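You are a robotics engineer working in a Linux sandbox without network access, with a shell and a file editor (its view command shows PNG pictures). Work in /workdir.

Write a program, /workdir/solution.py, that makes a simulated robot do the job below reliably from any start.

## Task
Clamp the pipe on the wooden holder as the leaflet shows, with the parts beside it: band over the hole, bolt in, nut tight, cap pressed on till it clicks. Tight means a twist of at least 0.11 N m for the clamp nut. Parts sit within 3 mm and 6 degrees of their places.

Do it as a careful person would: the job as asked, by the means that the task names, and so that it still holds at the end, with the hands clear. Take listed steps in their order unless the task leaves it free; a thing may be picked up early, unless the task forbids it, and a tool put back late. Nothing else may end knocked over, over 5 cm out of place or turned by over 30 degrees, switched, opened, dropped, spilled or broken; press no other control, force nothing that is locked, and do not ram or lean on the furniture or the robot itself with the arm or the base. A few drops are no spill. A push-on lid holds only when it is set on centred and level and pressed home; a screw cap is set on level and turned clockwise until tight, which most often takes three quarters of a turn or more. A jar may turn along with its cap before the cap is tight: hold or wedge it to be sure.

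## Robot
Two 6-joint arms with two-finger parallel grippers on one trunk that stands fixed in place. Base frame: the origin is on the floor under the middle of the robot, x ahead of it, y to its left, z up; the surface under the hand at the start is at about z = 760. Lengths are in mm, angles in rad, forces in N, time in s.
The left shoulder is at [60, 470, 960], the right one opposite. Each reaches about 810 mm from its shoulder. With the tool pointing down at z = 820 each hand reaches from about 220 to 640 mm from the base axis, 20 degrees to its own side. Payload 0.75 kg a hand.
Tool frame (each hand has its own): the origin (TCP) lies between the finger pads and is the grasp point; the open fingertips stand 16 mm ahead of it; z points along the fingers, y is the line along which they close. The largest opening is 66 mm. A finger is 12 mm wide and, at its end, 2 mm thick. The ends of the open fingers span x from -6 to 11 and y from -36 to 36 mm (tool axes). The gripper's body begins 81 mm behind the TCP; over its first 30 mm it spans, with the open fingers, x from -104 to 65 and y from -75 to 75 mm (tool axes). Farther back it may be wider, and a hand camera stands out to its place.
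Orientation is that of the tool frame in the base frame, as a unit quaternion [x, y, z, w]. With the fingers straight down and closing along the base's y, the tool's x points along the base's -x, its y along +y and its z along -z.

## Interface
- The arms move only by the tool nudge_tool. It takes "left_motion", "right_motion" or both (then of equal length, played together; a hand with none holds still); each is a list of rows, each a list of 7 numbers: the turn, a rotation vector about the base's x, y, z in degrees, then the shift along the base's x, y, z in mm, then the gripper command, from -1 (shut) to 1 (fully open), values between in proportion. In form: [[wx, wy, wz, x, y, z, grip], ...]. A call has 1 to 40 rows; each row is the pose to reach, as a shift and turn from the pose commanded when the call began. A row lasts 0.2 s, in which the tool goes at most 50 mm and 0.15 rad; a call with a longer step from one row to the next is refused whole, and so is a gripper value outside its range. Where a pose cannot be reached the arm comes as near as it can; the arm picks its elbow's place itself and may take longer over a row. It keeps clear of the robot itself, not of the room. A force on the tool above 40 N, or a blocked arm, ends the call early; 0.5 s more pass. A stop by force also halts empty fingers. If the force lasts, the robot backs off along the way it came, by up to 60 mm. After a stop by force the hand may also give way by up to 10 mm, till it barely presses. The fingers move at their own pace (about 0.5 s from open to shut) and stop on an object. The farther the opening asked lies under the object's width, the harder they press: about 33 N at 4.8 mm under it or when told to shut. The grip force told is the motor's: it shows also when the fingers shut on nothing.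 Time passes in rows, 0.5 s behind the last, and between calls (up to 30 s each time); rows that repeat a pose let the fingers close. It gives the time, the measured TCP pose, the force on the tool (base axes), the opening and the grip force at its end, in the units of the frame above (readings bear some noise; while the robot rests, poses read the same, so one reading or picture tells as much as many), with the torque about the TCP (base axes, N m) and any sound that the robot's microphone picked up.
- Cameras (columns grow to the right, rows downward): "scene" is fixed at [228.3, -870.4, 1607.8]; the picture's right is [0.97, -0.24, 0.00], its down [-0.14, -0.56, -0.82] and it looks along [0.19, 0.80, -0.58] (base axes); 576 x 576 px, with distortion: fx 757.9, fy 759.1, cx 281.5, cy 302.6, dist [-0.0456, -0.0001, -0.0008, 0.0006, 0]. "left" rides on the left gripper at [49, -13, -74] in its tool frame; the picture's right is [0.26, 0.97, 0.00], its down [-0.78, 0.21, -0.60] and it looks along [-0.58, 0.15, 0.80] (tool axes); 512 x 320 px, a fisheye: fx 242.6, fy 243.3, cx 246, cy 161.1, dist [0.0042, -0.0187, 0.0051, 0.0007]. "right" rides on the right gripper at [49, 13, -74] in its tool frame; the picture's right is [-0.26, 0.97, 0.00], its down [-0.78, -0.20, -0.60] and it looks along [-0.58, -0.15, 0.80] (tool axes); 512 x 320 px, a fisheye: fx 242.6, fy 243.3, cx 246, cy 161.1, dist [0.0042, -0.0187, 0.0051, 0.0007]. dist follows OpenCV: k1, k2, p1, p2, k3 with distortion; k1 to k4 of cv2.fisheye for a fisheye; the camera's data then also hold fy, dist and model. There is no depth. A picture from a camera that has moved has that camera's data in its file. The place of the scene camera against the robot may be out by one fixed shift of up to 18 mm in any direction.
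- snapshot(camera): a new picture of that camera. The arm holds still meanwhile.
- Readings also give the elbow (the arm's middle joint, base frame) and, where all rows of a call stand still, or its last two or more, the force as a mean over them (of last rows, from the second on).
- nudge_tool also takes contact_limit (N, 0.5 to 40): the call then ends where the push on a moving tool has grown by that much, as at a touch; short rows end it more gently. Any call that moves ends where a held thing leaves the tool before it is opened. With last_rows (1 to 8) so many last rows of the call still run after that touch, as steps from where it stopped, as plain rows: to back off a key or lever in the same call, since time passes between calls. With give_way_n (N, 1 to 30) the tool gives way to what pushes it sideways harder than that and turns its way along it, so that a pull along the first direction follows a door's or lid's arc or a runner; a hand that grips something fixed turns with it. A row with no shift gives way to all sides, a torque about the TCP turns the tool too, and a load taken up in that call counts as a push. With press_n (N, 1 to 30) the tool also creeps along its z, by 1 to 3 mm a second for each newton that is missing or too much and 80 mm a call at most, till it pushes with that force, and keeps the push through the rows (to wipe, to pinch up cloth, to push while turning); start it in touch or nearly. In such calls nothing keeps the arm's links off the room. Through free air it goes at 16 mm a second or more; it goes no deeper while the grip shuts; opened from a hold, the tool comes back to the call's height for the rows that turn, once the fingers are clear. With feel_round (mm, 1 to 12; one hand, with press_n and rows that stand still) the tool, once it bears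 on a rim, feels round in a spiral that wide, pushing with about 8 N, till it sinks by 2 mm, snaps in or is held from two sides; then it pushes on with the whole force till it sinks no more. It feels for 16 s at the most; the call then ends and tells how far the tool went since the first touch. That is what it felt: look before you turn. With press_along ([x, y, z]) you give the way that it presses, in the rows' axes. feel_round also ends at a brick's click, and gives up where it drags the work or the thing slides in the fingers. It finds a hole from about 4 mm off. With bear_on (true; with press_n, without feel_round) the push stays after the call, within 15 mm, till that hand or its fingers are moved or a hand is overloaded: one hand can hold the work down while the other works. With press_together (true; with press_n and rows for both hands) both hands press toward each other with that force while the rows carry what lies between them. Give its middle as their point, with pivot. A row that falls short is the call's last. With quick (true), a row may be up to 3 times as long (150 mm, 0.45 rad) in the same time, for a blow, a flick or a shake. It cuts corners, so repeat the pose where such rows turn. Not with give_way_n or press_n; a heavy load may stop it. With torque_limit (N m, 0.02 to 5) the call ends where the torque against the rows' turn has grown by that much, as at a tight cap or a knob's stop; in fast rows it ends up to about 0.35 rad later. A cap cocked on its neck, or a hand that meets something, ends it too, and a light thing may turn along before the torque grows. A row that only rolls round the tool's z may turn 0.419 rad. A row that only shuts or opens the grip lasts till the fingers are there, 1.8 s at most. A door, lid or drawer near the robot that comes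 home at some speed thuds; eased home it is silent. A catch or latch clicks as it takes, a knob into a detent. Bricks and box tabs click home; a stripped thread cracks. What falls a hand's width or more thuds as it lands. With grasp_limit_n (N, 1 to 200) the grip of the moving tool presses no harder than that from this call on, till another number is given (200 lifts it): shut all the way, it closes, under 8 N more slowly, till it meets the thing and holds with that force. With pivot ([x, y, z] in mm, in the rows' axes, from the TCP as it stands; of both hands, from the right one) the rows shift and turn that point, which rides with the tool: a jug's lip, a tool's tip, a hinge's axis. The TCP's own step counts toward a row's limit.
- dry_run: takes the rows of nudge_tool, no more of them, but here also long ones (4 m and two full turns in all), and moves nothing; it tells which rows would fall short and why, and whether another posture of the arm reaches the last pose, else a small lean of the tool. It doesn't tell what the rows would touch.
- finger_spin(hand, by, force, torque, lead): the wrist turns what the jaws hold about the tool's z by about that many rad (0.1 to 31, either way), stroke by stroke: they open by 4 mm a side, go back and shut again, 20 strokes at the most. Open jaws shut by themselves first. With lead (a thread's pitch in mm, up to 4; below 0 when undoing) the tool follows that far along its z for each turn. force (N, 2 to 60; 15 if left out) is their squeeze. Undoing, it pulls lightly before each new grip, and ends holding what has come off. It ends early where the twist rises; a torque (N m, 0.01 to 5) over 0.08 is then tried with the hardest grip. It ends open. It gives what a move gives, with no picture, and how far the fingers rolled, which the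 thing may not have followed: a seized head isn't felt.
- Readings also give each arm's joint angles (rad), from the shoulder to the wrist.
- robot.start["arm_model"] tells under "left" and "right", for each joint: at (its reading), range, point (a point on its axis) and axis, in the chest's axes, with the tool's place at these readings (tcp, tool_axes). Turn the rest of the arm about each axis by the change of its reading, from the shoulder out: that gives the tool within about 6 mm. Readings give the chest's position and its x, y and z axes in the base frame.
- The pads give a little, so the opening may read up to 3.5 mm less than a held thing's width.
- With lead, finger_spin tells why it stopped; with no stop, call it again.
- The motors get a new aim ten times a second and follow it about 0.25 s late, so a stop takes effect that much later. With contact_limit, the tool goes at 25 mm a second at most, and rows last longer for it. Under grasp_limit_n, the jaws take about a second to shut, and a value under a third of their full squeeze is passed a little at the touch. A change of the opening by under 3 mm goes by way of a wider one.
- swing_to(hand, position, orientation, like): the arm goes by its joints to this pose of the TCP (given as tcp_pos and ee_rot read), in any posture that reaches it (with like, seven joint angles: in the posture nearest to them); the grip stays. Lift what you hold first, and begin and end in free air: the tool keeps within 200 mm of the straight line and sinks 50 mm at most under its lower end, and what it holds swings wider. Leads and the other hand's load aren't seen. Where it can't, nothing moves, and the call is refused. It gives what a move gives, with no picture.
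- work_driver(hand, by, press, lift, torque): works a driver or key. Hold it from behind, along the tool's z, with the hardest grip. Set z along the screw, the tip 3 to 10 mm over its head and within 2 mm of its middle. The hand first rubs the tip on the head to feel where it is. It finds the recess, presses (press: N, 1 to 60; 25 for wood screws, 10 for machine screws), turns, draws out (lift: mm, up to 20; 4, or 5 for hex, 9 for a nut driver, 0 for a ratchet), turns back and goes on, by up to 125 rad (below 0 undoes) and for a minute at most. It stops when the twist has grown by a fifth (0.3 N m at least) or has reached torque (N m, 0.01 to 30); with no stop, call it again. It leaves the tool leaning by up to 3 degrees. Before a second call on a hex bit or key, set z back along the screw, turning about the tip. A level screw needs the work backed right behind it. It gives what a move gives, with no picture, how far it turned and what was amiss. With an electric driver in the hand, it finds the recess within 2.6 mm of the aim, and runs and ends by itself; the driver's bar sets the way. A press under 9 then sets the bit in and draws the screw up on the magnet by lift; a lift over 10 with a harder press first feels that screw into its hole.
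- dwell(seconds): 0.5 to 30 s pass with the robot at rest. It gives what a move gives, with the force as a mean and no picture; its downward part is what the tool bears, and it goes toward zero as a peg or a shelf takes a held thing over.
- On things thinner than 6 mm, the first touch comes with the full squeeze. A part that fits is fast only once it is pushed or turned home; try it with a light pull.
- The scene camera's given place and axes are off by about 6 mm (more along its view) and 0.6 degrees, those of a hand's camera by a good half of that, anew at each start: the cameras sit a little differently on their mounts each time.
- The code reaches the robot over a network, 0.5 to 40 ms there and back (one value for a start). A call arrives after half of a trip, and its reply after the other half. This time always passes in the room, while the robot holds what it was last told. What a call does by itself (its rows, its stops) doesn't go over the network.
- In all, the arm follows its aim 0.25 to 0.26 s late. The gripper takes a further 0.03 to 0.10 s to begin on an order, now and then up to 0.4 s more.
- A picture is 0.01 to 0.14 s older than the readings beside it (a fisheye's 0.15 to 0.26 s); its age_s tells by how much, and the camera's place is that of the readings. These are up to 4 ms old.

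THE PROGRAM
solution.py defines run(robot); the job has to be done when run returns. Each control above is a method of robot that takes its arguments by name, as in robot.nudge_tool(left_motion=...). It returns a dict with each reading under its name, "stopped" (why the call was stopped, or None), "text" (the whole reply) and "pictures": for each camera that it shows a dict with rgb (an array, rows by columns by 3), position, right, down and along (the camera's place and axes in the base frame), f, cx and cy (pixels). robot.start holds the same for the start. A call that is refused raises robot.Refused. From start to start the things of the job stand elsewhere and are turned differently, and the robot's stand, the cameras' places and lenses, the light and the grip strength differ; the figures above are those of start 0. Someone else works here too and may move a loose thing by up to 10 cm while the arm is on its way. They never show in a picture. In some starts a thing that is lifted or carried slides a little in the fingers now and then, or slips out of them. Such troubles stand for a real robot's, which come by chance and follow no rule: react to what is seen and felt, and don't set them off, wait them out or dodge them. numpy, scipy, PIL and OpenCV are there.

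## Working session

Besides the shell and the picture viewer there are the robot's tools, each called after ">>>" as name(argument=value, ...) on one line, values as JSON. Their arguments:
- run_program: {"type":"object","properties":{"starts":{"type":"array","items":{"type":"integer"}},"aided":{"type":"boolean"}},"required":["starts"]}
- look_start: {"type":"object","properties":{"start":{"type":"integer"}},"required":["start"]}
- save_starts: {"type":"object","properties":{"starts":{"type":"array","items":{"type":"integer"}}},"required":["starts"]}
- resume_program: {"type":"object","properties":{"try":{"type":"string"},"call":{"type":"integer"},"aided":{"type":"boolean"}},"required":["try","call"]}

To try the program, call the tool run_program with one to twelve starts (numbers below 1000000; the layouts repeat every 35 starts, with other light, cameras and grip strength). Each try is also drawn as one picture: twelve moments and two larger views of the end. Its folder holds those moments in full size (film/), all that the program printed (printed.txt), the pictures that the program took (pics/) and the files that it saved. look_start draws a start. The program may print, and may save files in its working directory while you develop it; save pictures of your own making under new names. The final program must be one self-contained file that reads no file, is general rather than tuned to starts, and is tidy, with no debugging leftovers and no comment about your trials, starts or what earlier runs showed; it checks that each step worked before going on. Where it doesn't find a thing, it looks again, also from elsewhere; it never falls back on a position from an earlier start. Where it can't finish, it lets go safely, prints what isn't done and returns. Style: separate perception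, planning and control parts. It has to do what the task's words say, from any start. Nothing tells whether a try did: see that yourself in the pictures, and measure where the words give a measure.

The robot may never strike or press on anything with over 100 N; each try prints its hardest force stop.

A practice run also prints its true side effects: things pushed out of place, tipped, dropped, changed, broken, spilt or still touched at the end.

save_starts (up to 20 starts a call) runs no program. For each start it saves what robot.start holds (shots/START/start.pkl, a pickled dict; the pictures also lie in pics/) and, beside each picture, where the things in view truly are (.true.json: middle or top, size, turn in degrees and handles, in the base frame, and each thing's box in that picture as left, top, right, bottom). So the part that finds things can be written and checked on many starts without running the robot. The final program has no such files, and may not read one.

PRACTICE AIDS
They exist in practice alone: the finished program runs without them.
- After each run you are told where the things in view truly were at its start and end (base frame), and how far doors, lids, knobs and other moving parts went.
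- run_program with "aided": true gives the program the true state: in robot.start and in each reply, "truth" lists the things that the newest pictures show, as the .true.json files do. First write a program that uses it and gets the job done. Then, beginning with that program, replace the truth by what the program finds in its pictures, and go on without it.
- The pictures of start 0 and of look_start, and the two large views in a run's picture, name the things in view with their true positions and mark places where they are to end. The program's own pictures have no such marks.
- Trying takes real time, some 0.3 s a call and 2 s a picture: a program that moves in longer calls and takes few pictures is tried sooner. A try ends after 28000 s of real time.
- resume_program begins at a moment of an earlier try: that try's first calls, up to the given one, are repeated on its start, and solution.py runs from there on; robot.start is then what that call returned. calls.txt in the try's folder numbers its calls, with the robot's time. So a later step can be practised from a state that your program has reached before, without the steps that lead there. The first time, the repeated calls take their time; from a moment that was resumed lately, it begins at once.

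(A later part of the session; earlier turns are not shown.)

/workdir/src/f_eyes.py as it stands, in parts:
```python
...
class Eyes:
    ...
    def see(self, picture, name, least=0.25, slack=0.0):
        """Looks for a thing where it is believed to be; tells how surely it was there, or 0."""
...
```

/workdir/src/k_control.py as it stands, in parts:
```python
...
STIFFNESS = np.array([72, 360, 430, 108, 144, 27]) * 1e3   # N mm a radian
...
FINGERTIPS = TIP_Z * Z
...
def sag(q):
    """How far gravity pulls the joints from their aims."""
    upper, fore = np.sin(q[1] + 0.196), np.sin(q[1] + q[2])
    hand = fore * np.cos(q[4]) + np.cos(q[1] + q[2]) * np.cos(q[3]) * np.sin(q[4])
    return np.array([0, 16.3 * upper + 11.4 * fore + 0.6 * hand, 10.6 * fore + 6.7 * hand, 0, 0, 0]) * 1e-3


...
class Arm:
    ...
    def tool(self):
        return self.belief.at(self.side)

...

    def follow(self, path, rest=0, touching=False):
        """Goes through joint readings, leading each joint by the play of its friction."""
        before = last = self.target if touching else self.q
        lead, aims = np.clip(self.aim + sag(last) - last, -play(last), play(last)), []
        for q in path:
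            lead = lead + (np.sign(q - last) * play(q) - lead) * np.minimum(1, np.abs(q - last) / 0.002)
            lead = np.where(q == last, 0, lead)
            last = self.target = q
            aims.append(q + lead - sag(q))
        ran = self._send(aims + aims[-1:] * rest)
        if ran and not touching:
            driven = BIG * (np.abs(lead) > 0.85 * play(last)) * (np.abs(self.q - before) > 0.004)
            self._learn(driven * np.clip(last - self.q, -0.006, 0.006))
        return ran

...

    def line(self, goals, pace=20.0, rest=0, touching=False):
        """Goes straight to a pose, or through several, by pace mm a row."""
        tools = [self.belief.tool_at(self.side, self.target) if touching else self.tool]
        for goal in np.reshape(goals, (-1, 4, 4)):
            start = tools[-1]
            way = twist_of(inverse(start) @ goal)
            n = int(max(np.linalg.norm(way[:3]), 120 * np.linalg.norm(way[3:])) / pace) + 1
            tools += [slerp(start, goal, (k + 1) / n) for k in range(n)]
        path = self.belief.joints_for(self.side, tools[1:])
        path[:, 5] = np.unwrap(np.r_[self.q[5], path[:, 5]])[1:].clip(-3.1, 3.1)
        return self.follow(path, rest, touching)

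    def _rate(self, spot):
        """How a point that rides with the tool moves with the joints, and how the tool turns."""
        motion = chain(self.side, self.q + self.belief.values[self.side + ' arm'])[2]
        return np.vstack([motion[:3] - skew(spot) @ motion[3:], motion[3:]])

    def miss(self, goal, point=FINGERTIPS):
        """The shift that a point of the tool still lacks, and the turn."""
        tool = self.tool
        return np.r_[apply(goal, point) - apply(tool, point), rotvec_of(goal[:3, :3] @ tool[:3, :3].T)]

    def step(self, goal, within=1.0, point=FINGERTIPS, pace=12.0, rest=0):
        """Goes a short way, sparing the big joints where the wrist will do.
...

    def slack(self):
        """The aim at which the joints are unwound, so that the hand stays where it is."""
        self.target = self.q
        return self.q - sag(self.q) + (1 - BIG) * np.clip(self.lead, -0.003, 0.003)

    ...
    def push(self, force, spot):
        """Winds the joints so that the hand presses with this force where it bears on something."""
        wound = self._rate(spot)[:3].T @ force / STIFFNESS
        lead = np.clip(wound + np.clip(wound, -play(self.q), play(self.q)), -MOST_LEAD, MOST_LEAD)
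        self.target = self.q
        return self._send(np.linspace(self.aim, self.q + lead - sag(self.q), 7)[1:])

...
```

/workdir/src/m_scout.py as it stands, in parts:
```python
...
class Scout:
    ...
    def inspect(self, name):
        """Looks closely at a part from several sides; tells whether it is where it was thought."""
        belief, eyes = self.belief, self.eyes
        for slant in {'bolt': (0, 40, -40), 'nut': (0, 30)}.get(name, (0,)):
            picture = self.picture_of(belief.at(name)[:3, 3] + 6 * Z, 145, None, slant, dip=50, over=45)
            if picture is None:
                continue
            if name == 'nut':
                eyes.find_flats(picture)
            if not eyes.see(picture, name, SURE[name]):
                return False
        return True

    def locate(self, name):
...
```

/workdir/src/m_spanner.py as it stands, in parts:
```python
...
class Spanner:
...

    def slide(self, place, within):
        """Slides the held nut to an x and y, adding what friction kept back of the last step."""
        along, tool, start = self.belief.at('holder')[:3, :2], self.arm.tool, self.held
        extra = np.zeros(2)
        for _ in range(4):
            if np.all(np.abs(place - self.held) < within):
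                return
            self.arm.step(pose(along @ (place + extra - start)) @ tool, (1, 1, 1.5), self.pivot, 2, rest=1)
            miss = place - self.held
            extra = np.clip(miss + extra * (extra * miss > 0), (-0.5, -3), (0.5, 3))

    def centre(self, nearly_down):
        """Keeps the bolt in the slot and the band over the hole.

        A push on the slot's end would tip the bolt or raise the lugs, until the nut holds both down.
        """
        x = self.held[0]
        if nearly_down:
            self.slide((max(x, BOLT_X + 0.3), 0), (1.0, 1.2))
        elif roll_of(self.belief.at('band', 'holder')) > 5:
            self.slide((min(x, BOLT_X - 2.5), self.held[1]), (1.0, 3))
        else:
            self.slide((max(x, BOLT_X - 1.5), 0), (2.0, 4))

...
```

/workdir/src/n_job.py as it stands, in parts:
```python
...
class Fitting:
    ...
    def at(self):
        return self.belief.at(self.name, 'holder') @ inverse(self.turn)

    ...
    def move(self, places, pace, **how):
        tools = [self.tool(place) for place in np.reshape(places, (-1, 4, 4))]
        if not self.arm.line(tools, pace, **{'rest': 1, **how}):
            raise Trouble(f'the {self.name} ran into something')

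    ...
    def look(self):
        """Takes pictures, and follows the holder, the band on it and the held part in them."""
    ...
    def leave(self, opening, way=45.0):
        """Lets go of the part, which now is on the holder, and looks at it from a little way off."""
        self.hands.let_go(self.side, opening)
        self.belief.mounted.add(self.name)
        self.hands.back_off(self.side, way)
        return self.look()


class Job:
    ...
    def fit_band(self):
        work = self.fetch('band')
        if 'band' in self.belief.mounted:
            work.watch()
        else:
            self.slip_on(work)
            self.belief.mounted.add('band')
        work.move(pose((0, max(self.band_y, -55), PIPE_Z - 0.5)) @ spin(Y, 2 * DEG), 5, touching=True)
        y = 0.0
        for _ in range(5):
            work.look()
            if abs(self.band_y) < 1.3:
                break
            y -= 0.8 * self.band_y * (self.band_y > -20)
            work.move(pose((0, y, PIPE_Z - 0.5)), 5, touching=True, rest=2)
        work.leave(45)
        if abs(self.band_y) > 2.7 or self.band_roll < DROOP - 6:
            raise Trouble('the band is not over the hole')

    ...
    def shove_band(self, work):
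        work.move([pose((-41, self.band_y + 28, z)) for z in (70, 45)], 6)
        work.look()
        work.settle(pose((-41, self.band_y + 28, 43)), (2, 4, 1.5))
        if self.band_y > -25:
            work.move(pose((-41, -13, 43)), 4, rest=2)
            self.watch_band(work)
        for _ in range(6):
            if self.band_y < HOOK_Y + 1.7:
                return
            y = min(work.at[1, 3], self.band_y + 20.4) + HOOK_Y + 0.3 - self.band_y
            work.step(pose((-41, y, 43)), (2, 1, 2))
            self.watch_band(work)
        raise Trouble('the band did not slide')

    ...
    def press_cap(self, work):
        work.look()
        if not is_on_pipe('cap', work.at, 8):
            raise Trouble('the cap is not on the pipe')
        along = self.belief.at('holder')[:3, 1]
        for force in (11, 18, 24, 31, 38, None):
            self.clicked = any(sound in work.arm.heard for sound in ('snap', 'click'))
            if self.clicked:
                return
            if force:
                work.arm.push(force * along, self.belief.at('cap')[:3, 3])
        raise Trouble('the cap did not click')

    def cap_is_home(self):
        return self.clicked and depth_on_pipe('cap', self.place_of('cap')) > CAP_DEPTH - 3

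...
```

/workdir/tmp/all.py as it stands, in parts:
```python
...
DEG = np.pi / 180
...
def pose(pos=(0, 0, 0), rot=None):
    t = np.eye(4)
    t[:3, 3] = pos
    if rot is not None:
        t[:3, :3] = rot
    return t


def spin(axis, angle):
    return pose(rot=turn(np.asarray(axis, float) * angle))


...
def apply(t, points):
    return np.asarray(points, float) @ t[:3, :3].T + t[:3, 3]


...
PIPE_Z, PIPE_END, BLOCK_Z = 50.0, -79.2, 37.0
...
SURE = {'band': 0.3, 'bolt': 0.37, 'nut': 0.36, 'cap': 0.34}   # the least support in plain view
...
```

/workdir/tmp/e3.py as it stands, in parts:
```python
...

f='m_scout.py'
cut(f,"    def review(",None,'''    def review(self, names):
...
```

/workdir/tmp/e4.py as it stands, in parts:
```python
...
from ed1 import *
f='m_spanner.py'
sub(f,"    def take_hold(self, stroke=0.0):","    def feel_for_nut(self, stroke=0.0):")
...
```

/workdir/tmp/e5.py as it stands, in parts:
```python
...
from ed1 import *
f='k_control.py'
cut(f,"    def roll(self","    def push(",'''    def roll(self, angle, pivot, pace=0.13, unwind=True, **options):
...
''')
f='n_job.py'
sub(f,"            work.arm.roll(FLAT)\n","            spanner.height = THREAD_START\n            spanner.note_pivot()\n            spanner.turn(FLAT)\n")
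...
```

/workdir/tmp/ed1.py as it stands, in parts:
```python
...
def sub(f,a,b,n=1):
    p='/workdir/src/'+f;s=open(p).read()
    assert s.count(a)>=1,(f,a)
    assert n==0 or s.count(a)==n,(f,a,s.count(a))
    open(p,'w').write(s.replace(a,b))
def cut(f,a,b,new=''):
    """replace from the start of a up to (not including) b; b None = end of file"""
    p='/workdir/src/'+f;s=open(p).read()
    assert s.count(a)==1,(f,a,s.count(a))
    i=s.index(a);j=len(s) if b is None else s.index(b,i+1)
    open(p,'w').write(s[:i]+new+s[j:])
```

```bash
cd /workdir && cat src/c_models.py src/h_plan.py
```

```text
# ======================================================================================
# Perception: the shapes of the fingers and of the things of the job
# ======================================================================================

TIP_Z = 16.3   # the fingertips' end, in the tool frame


def finger_edges(gap):
    """The outline of both fingers as the hand's camera sees it, in the tool frame."""
    strokes = []
    for s in (-1, 1):
        def at(x, out, z):
            return x, s * (gap / 2 + out), z
        strokes += [Stroke([at(7.2, 0, TIP_Z), at(-0.2, 0, TIP_Z)], s * -Z, DARK, 1.0),
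                    Stroke([at(-1.16, 0, TIP_Z), at(-24.5, 6.3, -50)], s * -X, DARK, 2.5),
                    Stroke([at(8.16, 2.75, TIP_Z), at(15.65, 17.84, -20)], s * X, DARK, 2.0)]
    return strokes


def finger_pieces(gap):
    """The corners of the convex pieces of both fingers, in the tool frame."""
    blade = [(8.2, 0, TIP_Z), (8.2, 2.8, TIP_Z), (-1.2, 0, TIP_Z), (-1.2, 2.8, TIP_Z),
             (-28, 7.2, -60), (20, 6, -40), (19.8, 26.2, -40), (-10, 30, -60)]
    knuckle = [(12 + 13 * np.cos(a), out, -52 + 13 * np.sin(a))
               for a in np.arange(8) * np.pi / 4 for out in (6, 36)]
    root = [(x, out, z) for x, z in ((-27, -58), (18, -58), (18, -80), (-27, -80))
            for out in (7, 45)]
    return [np.add(corners, (0, gap / 2, 0)) * (1, side, 1)
            for side in (-1, 1) for corners in (blade, knuckle, root)]


def hand_solids(gap):
    """A hand as it stands in the other camera's way."""
    body = [((-32, 66), (-34, 34), (-115, -66)), ((-32, 32), (-75, 75), (-115, -78)),
            ((-104, 38), (-38, 38), (-235, -81))]
    return [Hull(corners) for corners in finger_pieces(gap)] + [box(*b, weight=0) for b in body]


def mask_fingers(picture, mount, gap):
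    """Marks the pixels that the fingers cover as unusable."""
    covered = np.zeros_like(picture.usable)
    for corners in finger_pieces(gap):
        points = np.vstack([(s * corners[:, None] + (1 - s) * corners).reshape(-1, 3)
                            for s in (0.25, 0.5)])
        pixels = picture.project(apply(inverse(mount), points))
        cv2.fillConvexPoly(covered, cv2.convexHull(np.round(pixels).astype(np.int32)), 1)
    disc = cv2.getStructuringElement(cv2.MORPH_ELLIPSE, (7, 7))
    picture.usable[cv2.dilate(covered, disc) > 0] = 0


# The holder's frame lies on the table under the hole: y runs along the pipe toward its fixed
# end, x away from the robot. The band's frame is the same, but lies on the pipe's axis.
TABLE_Z = 760.0
PIPE_Z, PIPE_END, BLOCK_Z = 50.0, -79.2, 37.0
ALONG_Y = spin(X, -np.pi / 2)
ON_PIPE = pose((0, 0, PIPE_Z))


def circle(x, y, z, radius, n=8):
    a = np.linspace(0, 2 * np.pi, n + 1)
    return np.c_[x + radius * np.cos(a), y + radius * np.sin(a), z + 0 * a]


def mark_on_pipe(radius, n):
    points = circle(0, 0, 0, radius, n)
    points[:, 2] = PIPE_Z + np.sqrt(13.75 ** 2 - points[:, 0] ** 2)
    return points


HOLDER = [
    Cylinder(13.6, PIPE_END, 70, ON_PIPE @ ALONG_Y, PALE, rims=(True, False)),
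    Cylinder(13.6, 88, 120, ON_PIPE @ ALONG_Y, PALE, rims=(False, False)),
    Cylinder(13.6, 70, 150, ON_PIPE @ ALONG_Y, weight=0),
    box((-59.9, -20.8), (-28.1, 28.1), (17.5, BLOCK_Z), kind=PALE, step=3),
    box((-62.1, 35.4), (-110.3, 150), (0, 17.5), step=7, weight=0.7),
    box((-28, 28), (70.2, 86.8), (17.5, 36.4), weight=0.7),
    box((-28, 28), (120.2, 136.8), (17.5, 36.4), weight=0.7),
    Stroke(mark_on_pipe(6.65, 16), Z, PLAIN, 3),
    Stroke(mark_on_pipe(1.75, 8), Z, DARK, 2),
    *(Stroke(circle(x, y, 18.2, 3.4), Z, PALE, 3) for x in (-53.2, 26.9) for y in (-101.4, 142)),
]


LUG_TIP, LUG_HALF, LUG_TOP, SLOT_END = -47.3, 14.6, 7.0, -27.8
BAND_Z, DROOP = 49.3, -5.4   # how the loose band hangs: its height, and its lugs' fall in degrees


def forked_lug(z0, z1, weight):
    style = dict(kind=PALE, step=2.5, weight=weight)
    prong = [(LUG_TIP, -LUG_HALF), (SLOT_END, -LUG_HALF), (SLOT_END, -5.2), (-43.2, -5.2),
             (LUG_TIP, -7.0)]
    return [Prism(prong, z0, z1, skip=(1,), **style),
            Prism([(x, -y) for x, y in prong[::-1]], z0, z1, skip=(2,), **style),
            box((SLOT_END, -14.5), (-LUG_HALF, LUG_HALF), (z0, z1), skip=(1, 3), **style),
            box((SLOT_END, -27), (-5.2, 5.2), (z0, z1), skip=(0, 1, 2), **style)]


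BAND = [Cylinder(15.4, -38, 38, ALONG_Y, PALE, 3), *forked_lug(4.9, LUG_TOP, 1.0),
        *forked_lug(-LUG_TOP, -4.9, 0.7)]


def hexagon(across):
    a = np.arange(6) * np.pi / 3
    return across / np.sqrt(3) * np.c_[np.cos(a), np.sin(a)]


# The small parts stand on the origins of their frames.
CAP_R, CAP_H, NUT_H, BOLT_H = 16.5, 27.0, 8.3, 30.0
CAP = [Cylinder(CAP_R, 0, CAP_H - 2.3, None, PALE, 3), Stroke(circle(0, 0, 0, 13.5, 24), Z, DARK, 3)]
NUT = [Prism(hexagon(14.3), 0, NUT_H, None, PALE, 2), Stroke(circle(0, 0, NUT_H, 4.8, 16), Z, DARK)]
BOLT = [Cylinder(10, 2.5, 5, None, PALE, 2.5, sides=False),
        box((-4.8, 4.8), (-4.8, 4.8), (5, 10), weight=0),
        Cylinder(4.7, 10, BOLT_H - 1, None, PALE, 2, rims=(False, False)),
        Stroke(circle(0, 0, BOLT_H, 3.8, 16), Z, PALE, 1.5)]
SOCKET = [Cylinder(9.5, 0, 63, None, PLAIN, 4, 0.6, rims=(True, False)),
          Stroke(circle(0, 0, 64, 9.3, 20), Z, PALE, 2.5)]

PAGE = pose((-72, 0, 2)) @ spin(Y, 30 * DEG) @ pose(rot=np.array([-Y, Z, -X]).T)
LEAFLET = [Stroke(apply(PAGE, [(x, y, 0) for x, y in corners]), PAGE[:3, 2], kind, 12, weight)
           for corners, kind, weight in (
               ([(-151, 0), (151, 0), (151, 212), (-151, 212), (-151, 0)], PALE, 1.0),
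               ([(-140, 88), (140, 88)], PLAIN, 0.5))]
LEAFLET.append(Hull([(x, y, z) for x, z in ((-70, 0), (76, 0), (35, 184)) for y in (-150, 150)]))

BOLT_X, BOLT_Z = SLOT_END - 6, BLOCK_Z + 1   # where the bolt stands when it is home in the slots
NUT_SEAT = PIPE_Z + LUG_TOP
THREAD_START = BOLT_Z + BOLT_H - 1.2         # the nut's height when it has just caught the thread
CAP_DEPTH = 18.6                             # how far the cap goes over the pipe
MOUTHS = {'band': pose(38 * Y), 'cap': spin(X, -np.pi / 2)}   # each with its y out of the part


def on_pipe(name, depth, rise=0.0, nose=0.0):
    """A part with its mouth so far over the pipe's end, raised, and tipped down."""
    return pose((0, PIPE_END + depth, PIPE_Z + rise)) @ spin(X, -nose * DEG) @ inverse(MOUTHS[name])


def depth_on_pipe(name, place):
    return (place @ MOUTHS[name])[1, 3] - PIPE_END


def is_on_pipe(name, place, depth):
    """Whether a part is in line with the pipe, and so far over its end."""
    mouth = place @ MOUTHS[name]
    return depth_on_pipe(name, place) > depth and np.hypot(mouth[0, 3], mouth[2, 3] - PIPE_Z) < 6 \
        and mouth[1, 1] > np.cos(16 * DEG)


SHAPES = {'holder': HOLDER, 'leaflet': LEAFLET, 'band': BAND, 'bolt': BOLT, 'nut': NUT, 'cap': CAP,
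          'socket': SOCKET}
LOOSE = ('band', 'cap', 'socket', 'bolt', 'nut')

# The ways in which each part rests on the table, the usual one first, each with the number of
# directions that it takes to try them all.
RESTS = {
    'band': [(pose((0, 0, 15.3)) @ spin(Y, -11 * DEG), 12)],
    'bolt': [(np.eye(4), 1), (pose((-12, 0, 10.6)) @ spin(Y, 101.4 * DEG), 12)],
    'nut': [(np.eye(4), 1)],
    'cap': [(np.eye(4), 1), (pose((-CAP_H / 2, 0, CAP_R)) @ spin(Y, np.pi / 2), 12),
            (pose(CAP_H * Z) @ spin(Y, np.pi), 1)],
    'socket': [(np.eye(4), 1)],
}


def resting_poses(name, x, y, ways=slice(None)):
    return [pose((x, y, TABLE_Z)) @ spin(Z, 2 * np.pi * k / count) @ rest
            for rest, count in RESTS[name][ways] for k in range(count)]


def sliding(at, shift, degrees):
    """The covariance of a thing that rests on a level surface, in its own axes."""
    return carried(pose(rot=at[:3, :3].T), spread((shift, shift, 0.2), np.array([0.25, 0.25, degrees])))

# ======================================================================================
# Planning: what is in the way, routes, and places to look from
# ======================================================================================

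def balls(radius, *spans):
    """Balls (x, y, z, radius) on a grid; each span is a value or (first, last, count)."""
    grid = np.meshgrid(*(np.linspace(*s) if np.ndim(s) else s for s in spans))
    return np.c_[np.reshape(grid, (3, -1)).T, np.full(grid[0].size, radius)]


BULK = {
    'holder': np.vstack([balls(14, 0, (-66, 150, 16), PIPE_Z),
                         balls(9, (-52, -29, 3), (-20, 20, 4), BLOCK_Z - 9),
                         balls(9, (-54, 27, 6), (-102, 142, 16), 9),
                         balls(11, (-20, 20, 3), (78, 128, 2), 28)]),
    'leaflet': np.vstack([balls(22, x, (-134, 134, 10), z) for x, z in (
        (-52, 8), (-37, 33), (-23, 58), (-8, 83), (6, 108), (21, 134), (38, 168), (-10, 8), (25, 8),
        (58, 8), (50, 60), (45, 115))]),
    'band': np.vstack([balls(16, 0, (-26, 26, 5), 0), balls(8, (-41, -20, 3), (-8, 8, 3), 0)]),
    'bolt': np.vstack([balls(10, 0, 0, 1), balls(5.5, 0, 0, (12, 25, 3))]),
    'nut': balls(8.3, 0, 0, 1.5),
    'cap': balls(17.5, 0, 0, (4, 12, 2)),
    'socket': balls(10.5, 0, 0, (5, 56, 6)),
}
HAND_BULK = np.vstack([balls(32, 0, (-30, 30, 2), -10), balls(58, (-60, 25, 3), 0, -105),
                       balls(52, 0, (-40, 40, 2), -85), balls(58, 0, 0, -160)])


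def hand_boxes(side, gap):
    """The hand as boxes in the tool frame: their middles and half sizes."""
    g, c = gap / 2, -13 if side == 'left' else 13
    spans = [((-32, 32), (-75, 75), (-115, -78)), ((-104, -30), (-32, 32), (-140, -81)),
             ((30, 66), (c - 19, c + 19), (-115, -66)), ((-38, 38), (-38, 38), (-235, -110))]
    for x, (inner, outer), z in (
            ((-4, 10), (0, 6), (7, TIP_Z)), ((-7.5, 12), (0, 11), (-3, 7)), ((-14, 16), (0, 18), (-20, -3)),
            ((-21, 21), (2, 26), (-38, -20)), ((-26, 21), (4, 16), (-54, -38)),
            ((-11, 25), (16, 37), (-54, -38)), ((-28, 26), (5, 44), (-80, -54))):
        spans += [(x, (g + inner, g + outer), z), (x, (-g - outer, -g - inner), z)]
    spans = np.array(spans, float)
    return spans.mean(2), (spans[..., 1] - spans[..., 0]) / 2


def easy_bearing(side, target):
    """The direction, in degrees, in which an arm looks at a point with least strain."""
    return 0.7 * np.arctan2(*(target - SHOULDERS[side])[1::-1]) / DEG


class Planner:
    """Answers where an arm can go, from the belief."""

    def __init__(self, belief, arms):
        self.belief, self.arms = belief, arms
        self.booked = {side: [] for side in SIDES}   # postures that an arm is about to take

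    def obstacles(self, side, ignore=()):
        belief, other = self.belief, other_side(side)
        found = [np.c_[apply(belief.at(name), bulk[:, :3]), bulk[:, 3]]
                 for name, bulk in BULK.items()
                 if name in belief.known and name not in ignore and belief.parents[name] != side]
        for q in [] if 'arm' in ignore else [belief.joints[other], *self.booked[other]]:
            tool, places, _ = chain(other, q)
            limbs = np.vstack([along_line(a, b, 50)[0] for a, b in zip(places[1:3], places[2:4])])
            found += [np.c_[apply(tool, HAND_BULK[:, :3]), HAND_BULK[:, 3]],
                      np.c_[limbs, np.full(len(limbs), 65)]]
        return np.vstack(found)

    def height(self, side, tools, gap):
        """How far the hand is over the table; the fingertips are allowed close to it."""
        middles, halves = hand_boxes(side, gap)
        up = tools[..., 2, :3]
        heights = tools[..., 2, 3:] + up @ middles.T - np.abs(up) @ halves.T - TABLE_Z
        return np.where(middles[:, 2] < -20, heights, 3.5 * heights + 9).min(-1)

    def room(self, side, tools, gap=None, ignore=()):
        """The least distance of the hand from the table and all things, for each pose."""
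        tools, gap = np.reshape(tools, (-1, 4, 4)), self.arms[side].gap if gap is None else gap
        middles, halves = hand_boxes(side, gap)
        least = self.height(side, tools, gap)
        things = self.obstacles(side, ignore)
        for i, tool in enumerate(tools):
            local = (things[:, :3] - tool[:3, 3]) @ tool[:3, :3]
            near = np.abs(local + (20, 0, 105)).max(1) < 190 + things[:, 3]
            if near.any():
                outside = np.maximum(np.abs(local[near, None] - middles) - halves, 0)
                least[i] = min(least[i], (np.sqrt((outside ** 2).sum(2)).min(1) - things[near, 3]).min())
        return least

    def load_room(self, side, tools):
        """The same for what the hand holds."""
        name = self.arms[side].holding
        if not name:
            return np.full(len(tools), np.inf)
        bulk, things = BULK[name], self.obstacles(side)
        local = apply(self.belief.at(name, side), bulk[:, :3])
        least = []
        for tool in tools:
            points = apply(tool, local)
            apart = np.linalg.norm(points[:, None] - things[:, :3], axis=2) - things[:, 3]
            least.append((np.minimum(apart.min(1), points[:, 2] - TABLE_Z) - bulk[:, 3]).min())
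        return np.array(least)

    def _sweep(self, side, a, b):
        way = np.linalg.norm(forward(side, a)[:3, 3] - forward(side, b)[:3, 3])
        n = int(max(way / 28, np.abs(b - a).sum() / 0.14, np.linalg.norm(b[:3] - a[:3]) / 0.06)) + 1
        return list(np.linspace(a, b, n + 1)[1:])

    def route(self, side, goal, margin=22.0):
        """Joint readings that lead to a pose, over the things where the direct way is tight."""
        belief, start = self.belief, self.belief.joints[side]
        end = belief.joints_for(side, goal)
        ends = [belief.at(side), goal]
        best = (-np.inf, None)
        for height, back in ((None, 0), (0, 0), (880, 0), (930, 0), (930, 60), (990, 60), (990, 140)):
            stops = [start, end]
            if height is not None:
                over = [pose((-back, 0, max(35, height - t[2, 3]))) @ t for t in ends]
                stops[1:1] = np.clip(belief.joints_for(side, over), JOINT_LOW, JOINT_HIGH)
            path = sum((self._sweep(side, a, b) for a, b in zip(stops, stops[1:])), [])
            tools = np.array(ends + [belief.tool_at(side, q) for q in path])
            room = np.minimum(self.room(side, tools), self.load_room(side, tools))
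            wanted = np.min([np.full(len(tools), margin)] + [
                room[i] - 2 + 0.2 * np.linalg.norm(tools[:, :3, 3] - tools[i, :3, 3], axis=1)
                for i in (0, 1)], 0)
            tips = (tools @ (0, 0, TIP_Z, 1))[:, :3]
            floor = np.min([np.full(len(tools), TABLE_Z + 85)] + [
                tips[i, 2] - 12 + 0.6 * np.linalg.norm(tips[:, :2] - tips[i, :2], axis=1) for i in (0, 1)], 0)
            spare = min((room - wanted).min(), 0.3 * (tips[:, 2] - floor).min())
            if spare >= 0:
                return path
            best = max(best, (spare, path), key=lambda option: option[0])
        return best[1]

    def view(self, side, target, distance, bearing, dip, stiffness=1.0, over=30.0):
        """A pose from which the camera sees a point, as near the wanted way as can be."""
        belief, rng = self.belief, np.random.default_rng(1)
        off = rng.standard_normal((500, 4)) * rng.uniform(0.1, 1, (500, 1)) * (45, 20, 18, 0.6)
        off[:, 3] = np.abs(off[:, 3])
        dips = np.clip(dip + off[:, 1], 10, 88)
        rot = Rotation.from_euler('ZYX', np.c_[bearing + off[:, 0], dips, off[:, 2]], True).as_matrix()
        cameras = np.tile(np.eye(4), (len(off), 1, 1))
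        cameras[:, :3, :3] = rot @ np.array([Y, Z, X]).T
        cameras[:, :3, 3] = target - rot[..., 0] * distance * (1 + off[:, 3:])
        tools = cameras @ belief.at(side, side + ' camera')
        cost = ((off / (40 / stiffness, 20 / stiffness, 25, 0.25)) ** 2).sum(1)
        q = belief.joints_for(side, tools)
        cost[(joint_room(q) < 0.02) | (np.abs(q[:, 3]) > 1.7) | (tools[:, 2, 3] < TABLE_Z + over)] = np.inf
        other = other_side(side)
        in_way = hand_solids(self.arms[other].gap)
        for i in np.argsort(cost)[:np.isfinite(cost).sum()]:
            spot, eye = apply(belief.at(None, other), [target, cameras[i, :3, 3]])
            if self.room(side, tools[i])[0] > 25 \
                    and not any(solid.hides(spot[None], eye, 0)[0] for solid in in_way):
                return tools[i]
        return None
```

```bash
cd /workdir && cp -r src tmp/src_022 && cat > tmp/e6.py <<'E'
import sys; sys.path.insert(0,'tmp')
from ed1 import *
sub('m_scout.py','''        belief, eyes = self.belief, self.eyes
        for slant in {'bolt': (0, 40, -40), 'nut': (0, 30)}.get(name, (0,)):''','''        belief, eyes, supports = self.belief, self.eyes, []
        for slant in {'bolt': (0, 40, -40), 'nut': (0, 30)}.get(name, (0,)):''')
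sub('m_scout.py','''            if not eyes.see(picture, name, SURE[name]):
                return False
        return True
''','''            supports.append(eyes.see(picture, name, 0.75 * SURE[name]))
            if not supports[-1]:
                return False
        return max(supports, default=1) > SURE[name]
''')
sub('k_control.py','''    def follow(self, path, rest=0, touching=False):
        """Goes through joint readings, leading each joint by the play of its friction."""
        before = last = self.target if touching else self.q
''','''    def follow(self, path, rest=0, touching=False, force=np.zeros(3)):
        """Goes through joint readings, leading each joint by the play of its friction.

        A force is added to what the hand exerts anyway; it keeps a sliding part from binding.
        """
        before = last = self.target if touching else self.q
        wound = self._wound(force, apply(self.tool, FINGERTIPS))
''')
sub('k_control.py','aims.append(q + lead - sag(q))','aims.append(q + lead + wound - sag(q))')
sub('k_control.py','def line(self, goals, pace=20.0, rest=0, touching=False):','def line(self, goals, pace=20.0, rest=0, touching=False, **how):')
sub('k_control.py','return self.follow(path, rest, touching)\n','return self.follow(path, rest, touching, **how)\n')
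sub('k_control.py','''    def miss(self, goal''','''    def _wound(self, force, spot):
        """How far the joints' springs are wound when the hand exerts a force at a spot."""
        return self._rate(spot)[:3].T @ force / STIFFNESS

    def miss(self, goal''')
sub('k_control.py','wound = self._rate(spot)[:3].T @ force / STIFFNESS','wound = self._wound(force, spot)')
sub('k_control.py','''    def slack(self):''','''    def shove(self, goal, within, point=FINGERTIPS):
        """Settles a hand that slides something along y, adding what friction kept back of each step."""
        extra, most = np.zeros(3), np.array([0.5, 3, 0])
        for _ in range(4):
            if np.all(np.abs(self.miss(goal, point)[:3]) < within):
                return
            self.step(pose(extra) @ goal, (1, 1, 1.5), point, 2, rest=1)
            miss = self.miss(goal, point)[:3]
            extra = np.clip(miss + extra * (extra * miss > 0), -most, most)

    def slack(self):''')
cut('m_spanner.py','    def slide(self, place, within):','    def centre(','''    def slide(self, place, within):
        """Slides the held nut to an x and y on the holder."""
        way = self.belief.at('holder')[:3, :2] @ (place - self.held)
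        self.arm.shove(pose(way) @ self.arm.tool, (*within, np.inf), self.pivot)

''')
cut('n_job.py',"        work.move(pose((0, max(self.band_y, -55)","        work.leave(45)",'''        along = self.belief.at('holder')[:3, 1]
        for y in (max(self.band_y, -55), -1):
            if self.band_y < -8:
                work.move(pose((0, y, PIPE_Z - 0.5)) @ spin(Y, DEG), 5, touching=True, force=5 * along)
            work.look()
        for _ in range(4):
            if abs(self.band_y) < 1.3:
                break
            work.arm.shove(pose(-self.band_y * along) @ work.arm.tool, (np.inf, 0.9, np.inf))
            work.look()
''')
sub('n_job.py',"            work.step(pose((-41, y, 43)), (2, 1, 2))","            work.arm.shove(work.tool(pose((-41, y, 43))), (4, 1.2, 3), work.nose)")
E
python3 tmp/e6.py && python3 build.py hooks.py && python3 lint.py | grep -v "unknown attribute"
```

```text
unused globals ['run']
unused methods []
unused attrs []
lines 2667 longest 118
```

>>> run_program(starts=[2,11,12,5,25,6], aided=true)

```text
start 2: the program ran to its end; ended at 1623 s after 800 calls; force stops 0; side effects: none; picture: runs/023_start2/film.png
truly, at the start (base frame, mm): steel band clamp middle [517.0, -202.0, 773.0], turned -128.0 degrees; short carriage bolt middle [435.0, -69.0, 775.0], turned 64.0 degrees; clamp nut middle [357.0, -28.0, 764.0], turned -120.0 degrees; white end cap middle [369.0, -178.0, 773.0], turned -124.0 degrees; tall socket middle [382.0, 36.0, 792.0], turned -97.0 degrees; clamp leaflet middle [676.0, 50.0, 854.0], turned -99.0 degrees; spare repair clamp sprung half middle [426.0, -681.0, 990.0], turned to 16.4 degrees (shut 0.0, open 60.0); spare repair clamp middle [420.0, -682.0, 965.0], turned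 -80.0 degrees
truly, at the end (base frame, mm): steel band clamp middle [500.0, 1.0, 810.0], turned -90.0 degrees; short carriage bolt middle [481.0, 1.0, 813.0], turned -89.0 degrees; clamp nut middle [482.0, 1.0, 822.0], turned -117.0 degrees; white end cap middle [369.0, -178.0, 773.0], turned -124.0 degrees; tall socket middle [382.0, 36.0, 792.0], turned -97.0 degrees; clamp leaflet middle [676.0, 50.0, 854.0], turned -99.0 degrees
truly, parts that move: spare repair clamp sprung half turns from 0 (shut) to 60 (open) degrees: 16.4 at the start, 16.4 to 16.4 on the way, 16.4 at the end

start 11: the program ran to its end; ended at 757 s after 383 calls; force stops 0; side effects: none; picture: runs/023_start11/film.png
truly, at the start (base frame, mm): steel band clamp middle [471.0, 38.0, 773.0], turned -128.0 degrees; short carriage bolt middle [358.0, 150.0, 775.0], turned -4.0 degrees; clamp nut middle [429.0, 122.0, 764.0], turned 89.0 degrees; white end cap middle [368.0, -101.0, 773.0], turned -91.0 degrees; tall socket middle [444.0, 256.0, 792.0], turned -112.0 degrees; clamp leaflet middle [679.0, 332.0, 854.0], turned -91.0 degrees
truly, at the end (base frame, mm): steel band clamp middle [500.0, 209.0, 810.0], turned -90.0 degrees; short carriage bolt middle [481.0, 209.0, 813.0], turned -7.0 degrees; clamp nut middle [481.0, 209.0, 821.0], turned 47.0 degrees; white end cap middle [516.0, 136.0, 810.0], turned 0.0 degrees; spare repair clamp sprung half middle [426.0, -481.0, 990.0], turned to 16.4 degrees (shut 0.0, open 60.0); spare repair clamp middle [420.0, -482.0, 965.0], turned -80.0 degrees; tall socket middle [444.0, 256.0, 792.0], turned -112.0 degrees; steel parts dish middle [620.0, -490.0, 981.0], turned -90.0 degrees; small 7/16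 inch socket middle [500.0, -630.0, 974.0], turned -90.0 degrees; large 3/4 inch socket middle [500.0, -690.0, 974.0], turned -50.0 degrees; top tool cabinet drawer middle [406.0, -720.0, 872.0], slid to 0.0 (shut 0.0, open 375.0); clamp leaflet middle [679.0, 332.0, 854.0], turned -91.0 degrees
truly, parts that move: top tool cabinet drawer slides from 0 (shut) to 375 (open) mm: 0 at the start, 0 to 0 on the way, 0 at the end; spare repair clamp sprung half turns from 0 (shut) to 60 (open) degrees: 16.4 at the start, 16.4 to 16.4 on the way, 16.4 at the end; red supply valve lever turns from 0 (shut) to 90 (open) degrees: 0 at the start, 0 to 0 on the way, 0 at the end; hose connector release collar slides from 0 (shut) to 4 (open) mm: -0 at the start, -0 to -0 on the way, -0 at the end

start 12: the program ran to its end; ended at 949 s after 487 calls; force stops 1, the hardest at 40 N; side effects: none; picture: runs/023_start12/film.png
truly, at the start (base frame, mm): steel band clamp middle [453.0, -127.0, 773.0], turned -118.0 degrees; short carriage bolt middle [363.0, -140.0, 775.0], turned 133.0 degrees; clamp nut middle [392.0, -3.0, 764.0], turned -109.0 degrees; white end cap middle [504.0, -221.0, 773.0], turned 3.0 degrees; tall socket middle [394.0, 65.0, 792.0], turned -120.0 degrees; clamp leaflet middle [681.0, 60.0, 854.0], turned -88.0 degrees; spare repair clamp sprung half middle [426.0, -631.0, 990.0], turned to 16.4 degrees (shut 0.0, open 60.0); spare repair clamp middle [420.0, -632.0, 965.0], turned -80.0 degrees
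truly, at the end (base frame, mm): steel band clamp middle [500.0, 61.0, 810.0], turned -90.0 degrees; short carriage bolt middle [482.0, 61.0, 813.0], turned 83.0 degrees; clamp nut middle [482.0, 61.0, 821.0], turned -100.0 degrees; white end cap middle [516.0, -14.0, 810.0], turned 180.0 degrees; spare repair clamp sprung half middle [426.0, -631.0, 990.0], turned to 16.4 degrees (shut 0.0, open 60.0); tall socket middle [394.0, 65.0, 792.0], turned -120.0 degrees; carriage bolt middle [389.0, -747.0, 968.0], turned 120.0 degrees
truly, parts that move: spare repair clamp sprung half turns from 0 (shut) to 60 (open) degrees: 16.4 at the start, 16.4 to 16.4 on the way, 16.4 at the end

start 5: the program ran to its end; ended at 922 s after 508 calls; force stops 0; side effects: none; picture: runs/023_start5/film.png
truly, at the start (base frame, mm): steel band clamp middle [486.0, -145.0, 773.0], turned -110.0 degrees; short carriage bolt middle [389.0, -84.0, 775.0], turned 154.0 degrees; clamp nut middle [299.0, -135.0, 764.0], turned -53.0 degrees; white end cap middle [417.0, -271.0, 773.0], turned 161.0 degrees; tall socket middle [385.0, -18.0, 792.0], turned -80.0 degrees; clamp leaflet middle [633.0, -19.0, 854.0], turned -91.0 degrees
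truly, at the end (base frame, mm): steel band clamp middle [450.0, 11.0, 810.0], turned -90.0 degrees; short carriage bolt middle [432.0, 11.0, 813.0], turned 174.0 degrees; clamp nut middle [432.0, 11.0, 821.0], turned -67.0 degrees; white end cap middle [466.0, -64.0, 810.0], turned 180.0 degrees; spare repair clamp sprung half middle [376.0, -681.0, 990.0], turned to 16.4 degrees (shut 0.0, open 60.0); spare repair clamp middle [370.0, -682.0, 965.0], turned -80.0 degrees; tall socket middle [385.0, -18.0, 792.0], turned -80.0 degrees
truly, parts that move: spare repair clamp sprung half turns from 0 (shut) to 60 (open) degrees: 16.4 at the start, 16.4 to 16.4 on the way, 16.4 at the end; blue bleed cock turns from 0 (shut) to 90 (open) degrees: 0 at the start, 0 to 0 on the way, 0 at the end

start 25: the program ran to its end; ended at 968 s after 497 calls; force stops 0; side effects: none; picture: runs/023_start25/film.png
truly, at the start (base frame, mm): steel band clamp middle [617.0, -82.0, 773.0], turned -95.0 degrees; short carriage bolt middle [433.0, 43.0, 775.0], turned -49.0 degrees; clamp nut middle [419.0, 207.0, 764.0], turned 74.0 degrees; white end cap middle [430.0, -40.0, 773.0], turned 104.0 degrees; tall socket middle [459.0, 220.0, 792.0], turned -104.0 degrees
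truly, at the end (base frame, mm): steel band clamp middle [550.0, 159.0, 810.0], turned -90.0 degrees; short carriage bolt middle [532.0, 159.0, 813.0], turned -7.0 degrees; clamp nut middle [532.0, 159.0, 821.0], turned 172.0 degrees; white end cap middle [566.0, 86.0, 810.0], turned 0.0 degrees; spare repair clamp sprung half middle [476.0, -531.0, 990.0], turned to 16.4 degrees (shut 0.0, open 60.0); spare repair clamp middle [470.0, -532.0, 965.0], turned -80.0 degrees; tall socket middle [459.0, 220.0, 792.0], turned -104.0 degrees; carriage bolt middle [440.0, -647.0, 968.0], turned 120.0 degrees; steel parts dish middle [670.0, -540.0, 981.0], turned -90.0 degrees
truly, parts that move: spare repair clamp sprung half turns from 0 (shut) to 60 (open) degrees: 16.4 at the start, 16.4 to 16.4 on the way, 16.4 at the end; blue bleed cock turns from 0 (shut) to 90 (open) degrees: 0 at the start, 0 to 0 on the way, 0 at the end

start 6: the program ran to its end; ended at 931 s after 450 calls; force stops 0; side effects: none; picture: runs/023_start6/film.png
truly, at the start (base frame, mm): steel band clamp middle [569.0, -204.0, 773.0], turned -89.0 degrees; short carriage bolt middle [396.0, -206.0, 775.0], turned 85.0 degrees; clamp nut middle [393.0, 32.0, 764.0], turned -132.0 degrees; white end cap middle [474.0, -239.0, 773.0], turned 20.0 degrees; tall socket middle [356.0, -14.0, 792.0], turned -106.0 degrees; clamp leaflet middle [614.0, 88.0, 854.0], turned -81.0 degrees
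truly, at the end (base frame, mm): steel band clamp middle [450.0, -39.0, 810.0], turned -90.0 degrees; short carriage bolt middle [432.0, -39.0, 813.0], turned -97.0 degrees; clamp nut middle [432.0, -39.0, 821.0], turned -126.0 degrees; white end cap middle [466.0, -114.0, 810.0], turned -180.0 degrees; tall socket middle [356.0, -14.0, 792.0], turned -106.0 degrees; spare repair clamp sprung half middle [376.0, -731.0, 990.0], turned to 16.4 degrees (shut 0.0, open 60.0); spare repair clamp middle [370.0, -732.0, 965.0], turned -80.0 degrees
truly, parts that move: spare repair clamp sprung half turns from 0 (shut) to 60 (open) degrees: 16.4 at the start, 16.4 to 16.4 on the way, 16.4 at the end; red supply valve lever turns from 0 (shut) to 90 (open) degrees: 0 at the start, 0 to 0 on the way, 0 at the end; hose connector release collar slides from 0 (shut) to 4 (open) mm: -0 at the start, -0 to -0 on the way, -0 at the end; blue bleed cock turns from 0 (shut) to 90 (open) degrees: 0 at the start, 0 to 0 on the way, 0 at the end
```

```bash
cd /workdir; for s in 2 11 12 5 25 6; do echo == $s; grep -E "Setback|END|Not done|clamped|CAPPED|MOVED|Trace|^FIT_|^SEARCH|^TAKE|review|^TIGHTEN|^TRUE|stopped" runs/023_start$s/log.txt | cut -c1-130; done
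```

```text
== 2
SEARCH  #10 t39
FIT_BAND  #30 t114
FIT_BOLT  #94 t273
  #176 review {'band': np.True_, 'bolt': np.True_}
FIT_NUT  #176 t459
TIGHTEN  #221 t568
Setback: the fingers did not get to the nut.
TAKE_STOCK nut #360 t878
  #366 review {'band': np.True_, 'bolt': np.False_, 'nut': np.True_}
FIT_NUT  #366 t894
TIGHTEN  #389 t943
  #417 nudge_tool: stopped in row 17 (left hand): the held thing left the tool; the commanded pose is now the measured one
Setback: the fingers slipped off the nut.
TAKE_STOCK nut #422 t1021
  #428 review {'band': np.True_, 'bolt': np.True_, 'nut': np.True_}
FIT_NUT  #428 t1040
TIGHTEN  #451 t1096
Setback: the fingers did not get to the nut.
TAKE_STOCK nut #523 t1270
  #529 review {'band': np.True_, 'bolt': np.True_, 'nut': np.True_}
FIT_NUT  #529 t1286
TIGHTEN  #553 t1335
  #593 nudge_tool: stopped in row 20 (left hand): the held thing left the tool; the commanded pose is now the measured one
Setback: the fingers slipped off the nut.
TAKE_STOCK nut #598 t1437
  #604 review {'band': np.True_, 'bolt': np.True_, 'nut': np.True_}
FIT_NUT  #604 t1452
TIGHTEN  #626 t1512
  #641 nudge_tool: stopped in row 22 (left hand): the held thing left the tool; the commanded pose is now the measured one
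Setback: the fingers slipped off the nut.
TAKE_STOCK nut #646 t1565
  #652 review {'band': np.True_, 'bolt': np.True_, 'nut': np.True_}
FIT_NUT  #652 t1581
  #672 nudge_tool: stopped in row 5 (left hand): the held thing left the tool; the commanded pose is now the measured one
Setback: the fingers slipped off the nut.
TAKE_STOCK nut #677 t1639
  #683 review {'band': np.True_, 'bolt': np.True_, 'nut': np.True_}
FIT_NUT  #683 t1656
TIGHTEN  #704 t1710
  #708 nudge_tool: stopped in row 15 (left hand): the held thing left the tool; the commanded pose is now the measured one
Setback: the fingers slipped off the nut.
TAKE_STOCK nut #713 t1741
  #719 review {'band': np.True_, 'bolt': np.True_, 'nut': np.True_}
FIT_NUT  #719 t1756
TIGHTEN  #744 t1809
  #749 nudge_tool: stopped in row 24 (left hand): the held thing left the tool; the commanded pose is now the measured one
Setback: the fingers slipped off the nut.
TAKE_STOCK nut #754 t1854
  #760 review {'band': np.True_, 'bolt': np.True_, 'nut': np.True_}
FIT_NUT  #760 t1873
  #777 nudge_tool: stopped in row 5 (left hand): the held thing left the tool; the commanded pose is now the measured one
Setback: the fingers slipped off the nut.
TAKE_STOCK nut #782 t1926
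  #788 review {'band': np.True_, 'bolt': np.True_, 'nut': np.True_}
FIT_NUT  #788 t1944
CAPPED
END calls 800 wall 1975 cpu 151 mem 195 {'nudge_tool': (621, 1609), 'snapshot': (179, 206)}
== 11
SEARCH  #10 t37
FIT_BAND  #31 t120
FIT_BOLT  #71 t217
  #153 review {'band': np.True_, 'bolt': np.True_}
FIT_NUT  #153 t423
  MOVED nut [429.0, 122.0, 764.0] -> [386.0, 201.0, 764.0] 92.0 0 at #154
SEARCH  #155 t428
TIGHTEN  #204 t533
  #280 nudge_tool: stopped in row 25 (left hand): the torque grew by the amount asked; the commanded pose is now the measured one
TRUE_UP  #299 t858
  #314 review {'band': np.True_, 'bolt': np.True_, 'nut': np.True_}
FIT_CAP  #314 t890
The pipe is clamped.
END calls 383 wall 1066 cpu 83 mem 191 {'nudge_tool': (249, 820), 'snapshot': (134, 156)}
== 12
SEARCH  #10 t39
FIT_BAND  #51 t197
  #108 nudge_tool: stopped in row 7 (right hand): the force on the tool passed its limit at 40 N (the readings are from after the 
Setback: the band ran into something.
TAKE_STOCK band #113 t360
  #119 review {'band': np.True_}
FIT_BAND  #119 t375
FIT_BOLT  #152 t437
  #275 review {'band': np.True_, 'bolt': np.True_}
FIT_NUT  #275 t690
TIGHTEN  #323 t805
  #401 nudge_tool: stopped in row 30 (left hand): the torque grew by the amount asked; the commanded pose is now the measured one
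TRUE_UP  #424 t1126
  #434 review {'band': np.True_, 'bolt': np.True_, 'nut': np.True_}
FIT_CAP  #434 t1152
The pipe is clamped.
END calls 487 wall 1265 cpu 94 mem 225 {'nudge_tool': (342, 985), 'snapshot': (145, 177)}
== 5
SEARCH  #10 t32
FIT_BAND  #54 t186
FIT_BOLT  #90 t274
  #109 nudge_tool: stopped in row 6 (right hand): the held thing left the tool; the commanded pose is now the measured one
Setback: the bolt slipped out of the fingers.
TAKE_STOCK bolt #111 t317
  #118 review {'band': np.True_, 'bolt': np.False_}
FIT_BOLT  #118 t336
SEARCH  #118 t336
  #240 review {'band': np.True_, 'bolt': np.True_}
FIT_NUT  #240 t582
TIGHTEN  #286 t675
  #445 nudge_tool: stopped in row 24 (right hand): the torque grew by the amount asked; the commanded pose is now the measured one
TRUE_UP  #459 t1110
  #469 review {'band': np.True_, 'bolt': np.True_, 'nut': np.True_}
FIT_CAP  #469 t1136
The pipe is clamped.
END calls 508 wall 1229 cpu 100 mem 212 {'nudge_tool': (343, 930), 'snapshot': (165, 194)}
== 25
SEARCH  #10 t39
FIT_BAND  #33 t131
  #54 nudge_tool: stopped in row 7 (right hand): the held thing left the tool; the commanded pose is now the measured one
Setback: the band slipped out of the fingers.
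TAKE_STOCK band #56 t188
  #62 review {'band': np.False_}
FIT_BAND  #62 t205
SEARCH  #62 t205
FIT_BOLT  #150 t414
  #246 review {'band': np.True_, 'bolt': np.True_}
FIT_NUT  #246 t611
TIGHTEN  #283 t698
  #319 nudge_tool: stopped in row 31 (left hand): the torque grew by the amount asked; the commanded pose is now the measured one
  #386 nudge_tool: stopped in row 27 (left hand): the torque grew by the amount asked; the commanded pose is now the measured one
TRUE_UP  #404 t1041
  #413 review {'band': np.True_, 'bolt': np.True_, 'nut': np.True_}
FIT_CAP  #413 t1062
The pipe is clamped.
END calls 497 wall 1238 cpu 94 mem 191 {'nudge_tool': (354, 970), 'snapshot': (143, 171)}
== 6
SEARCH  #10 t37
FIT_BAND  #54 t203
FIT_BOLT  #91 t290
  #174 review {'band': np.True_, 'bolt': np.True_}
FIT_NUT  #174 t475
  MOVED nut [393.0, 32.0, 764.0] -> [361.0, 78.0, 764.0] -138.0 0 at #176
SEARCH  #177 t485
TIGHTEN  #265 t683
  #378 nudge_tool: stopped in row 33 (right hand): the torque grew by the amount asked; the commanded pose is now the measured one
TRUE_UP  #394 t1118
  #403 review {'band': np.True_, 'bolt': np.True_, 'nut': np.False_}
FIT_CAP  #403 t1141
The pipe is clamped.
END calls 450 wall 1246 cpu 90 mem 229 {'nudge_tool': (304, 977), 'snapshot': (146, 168)}
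```

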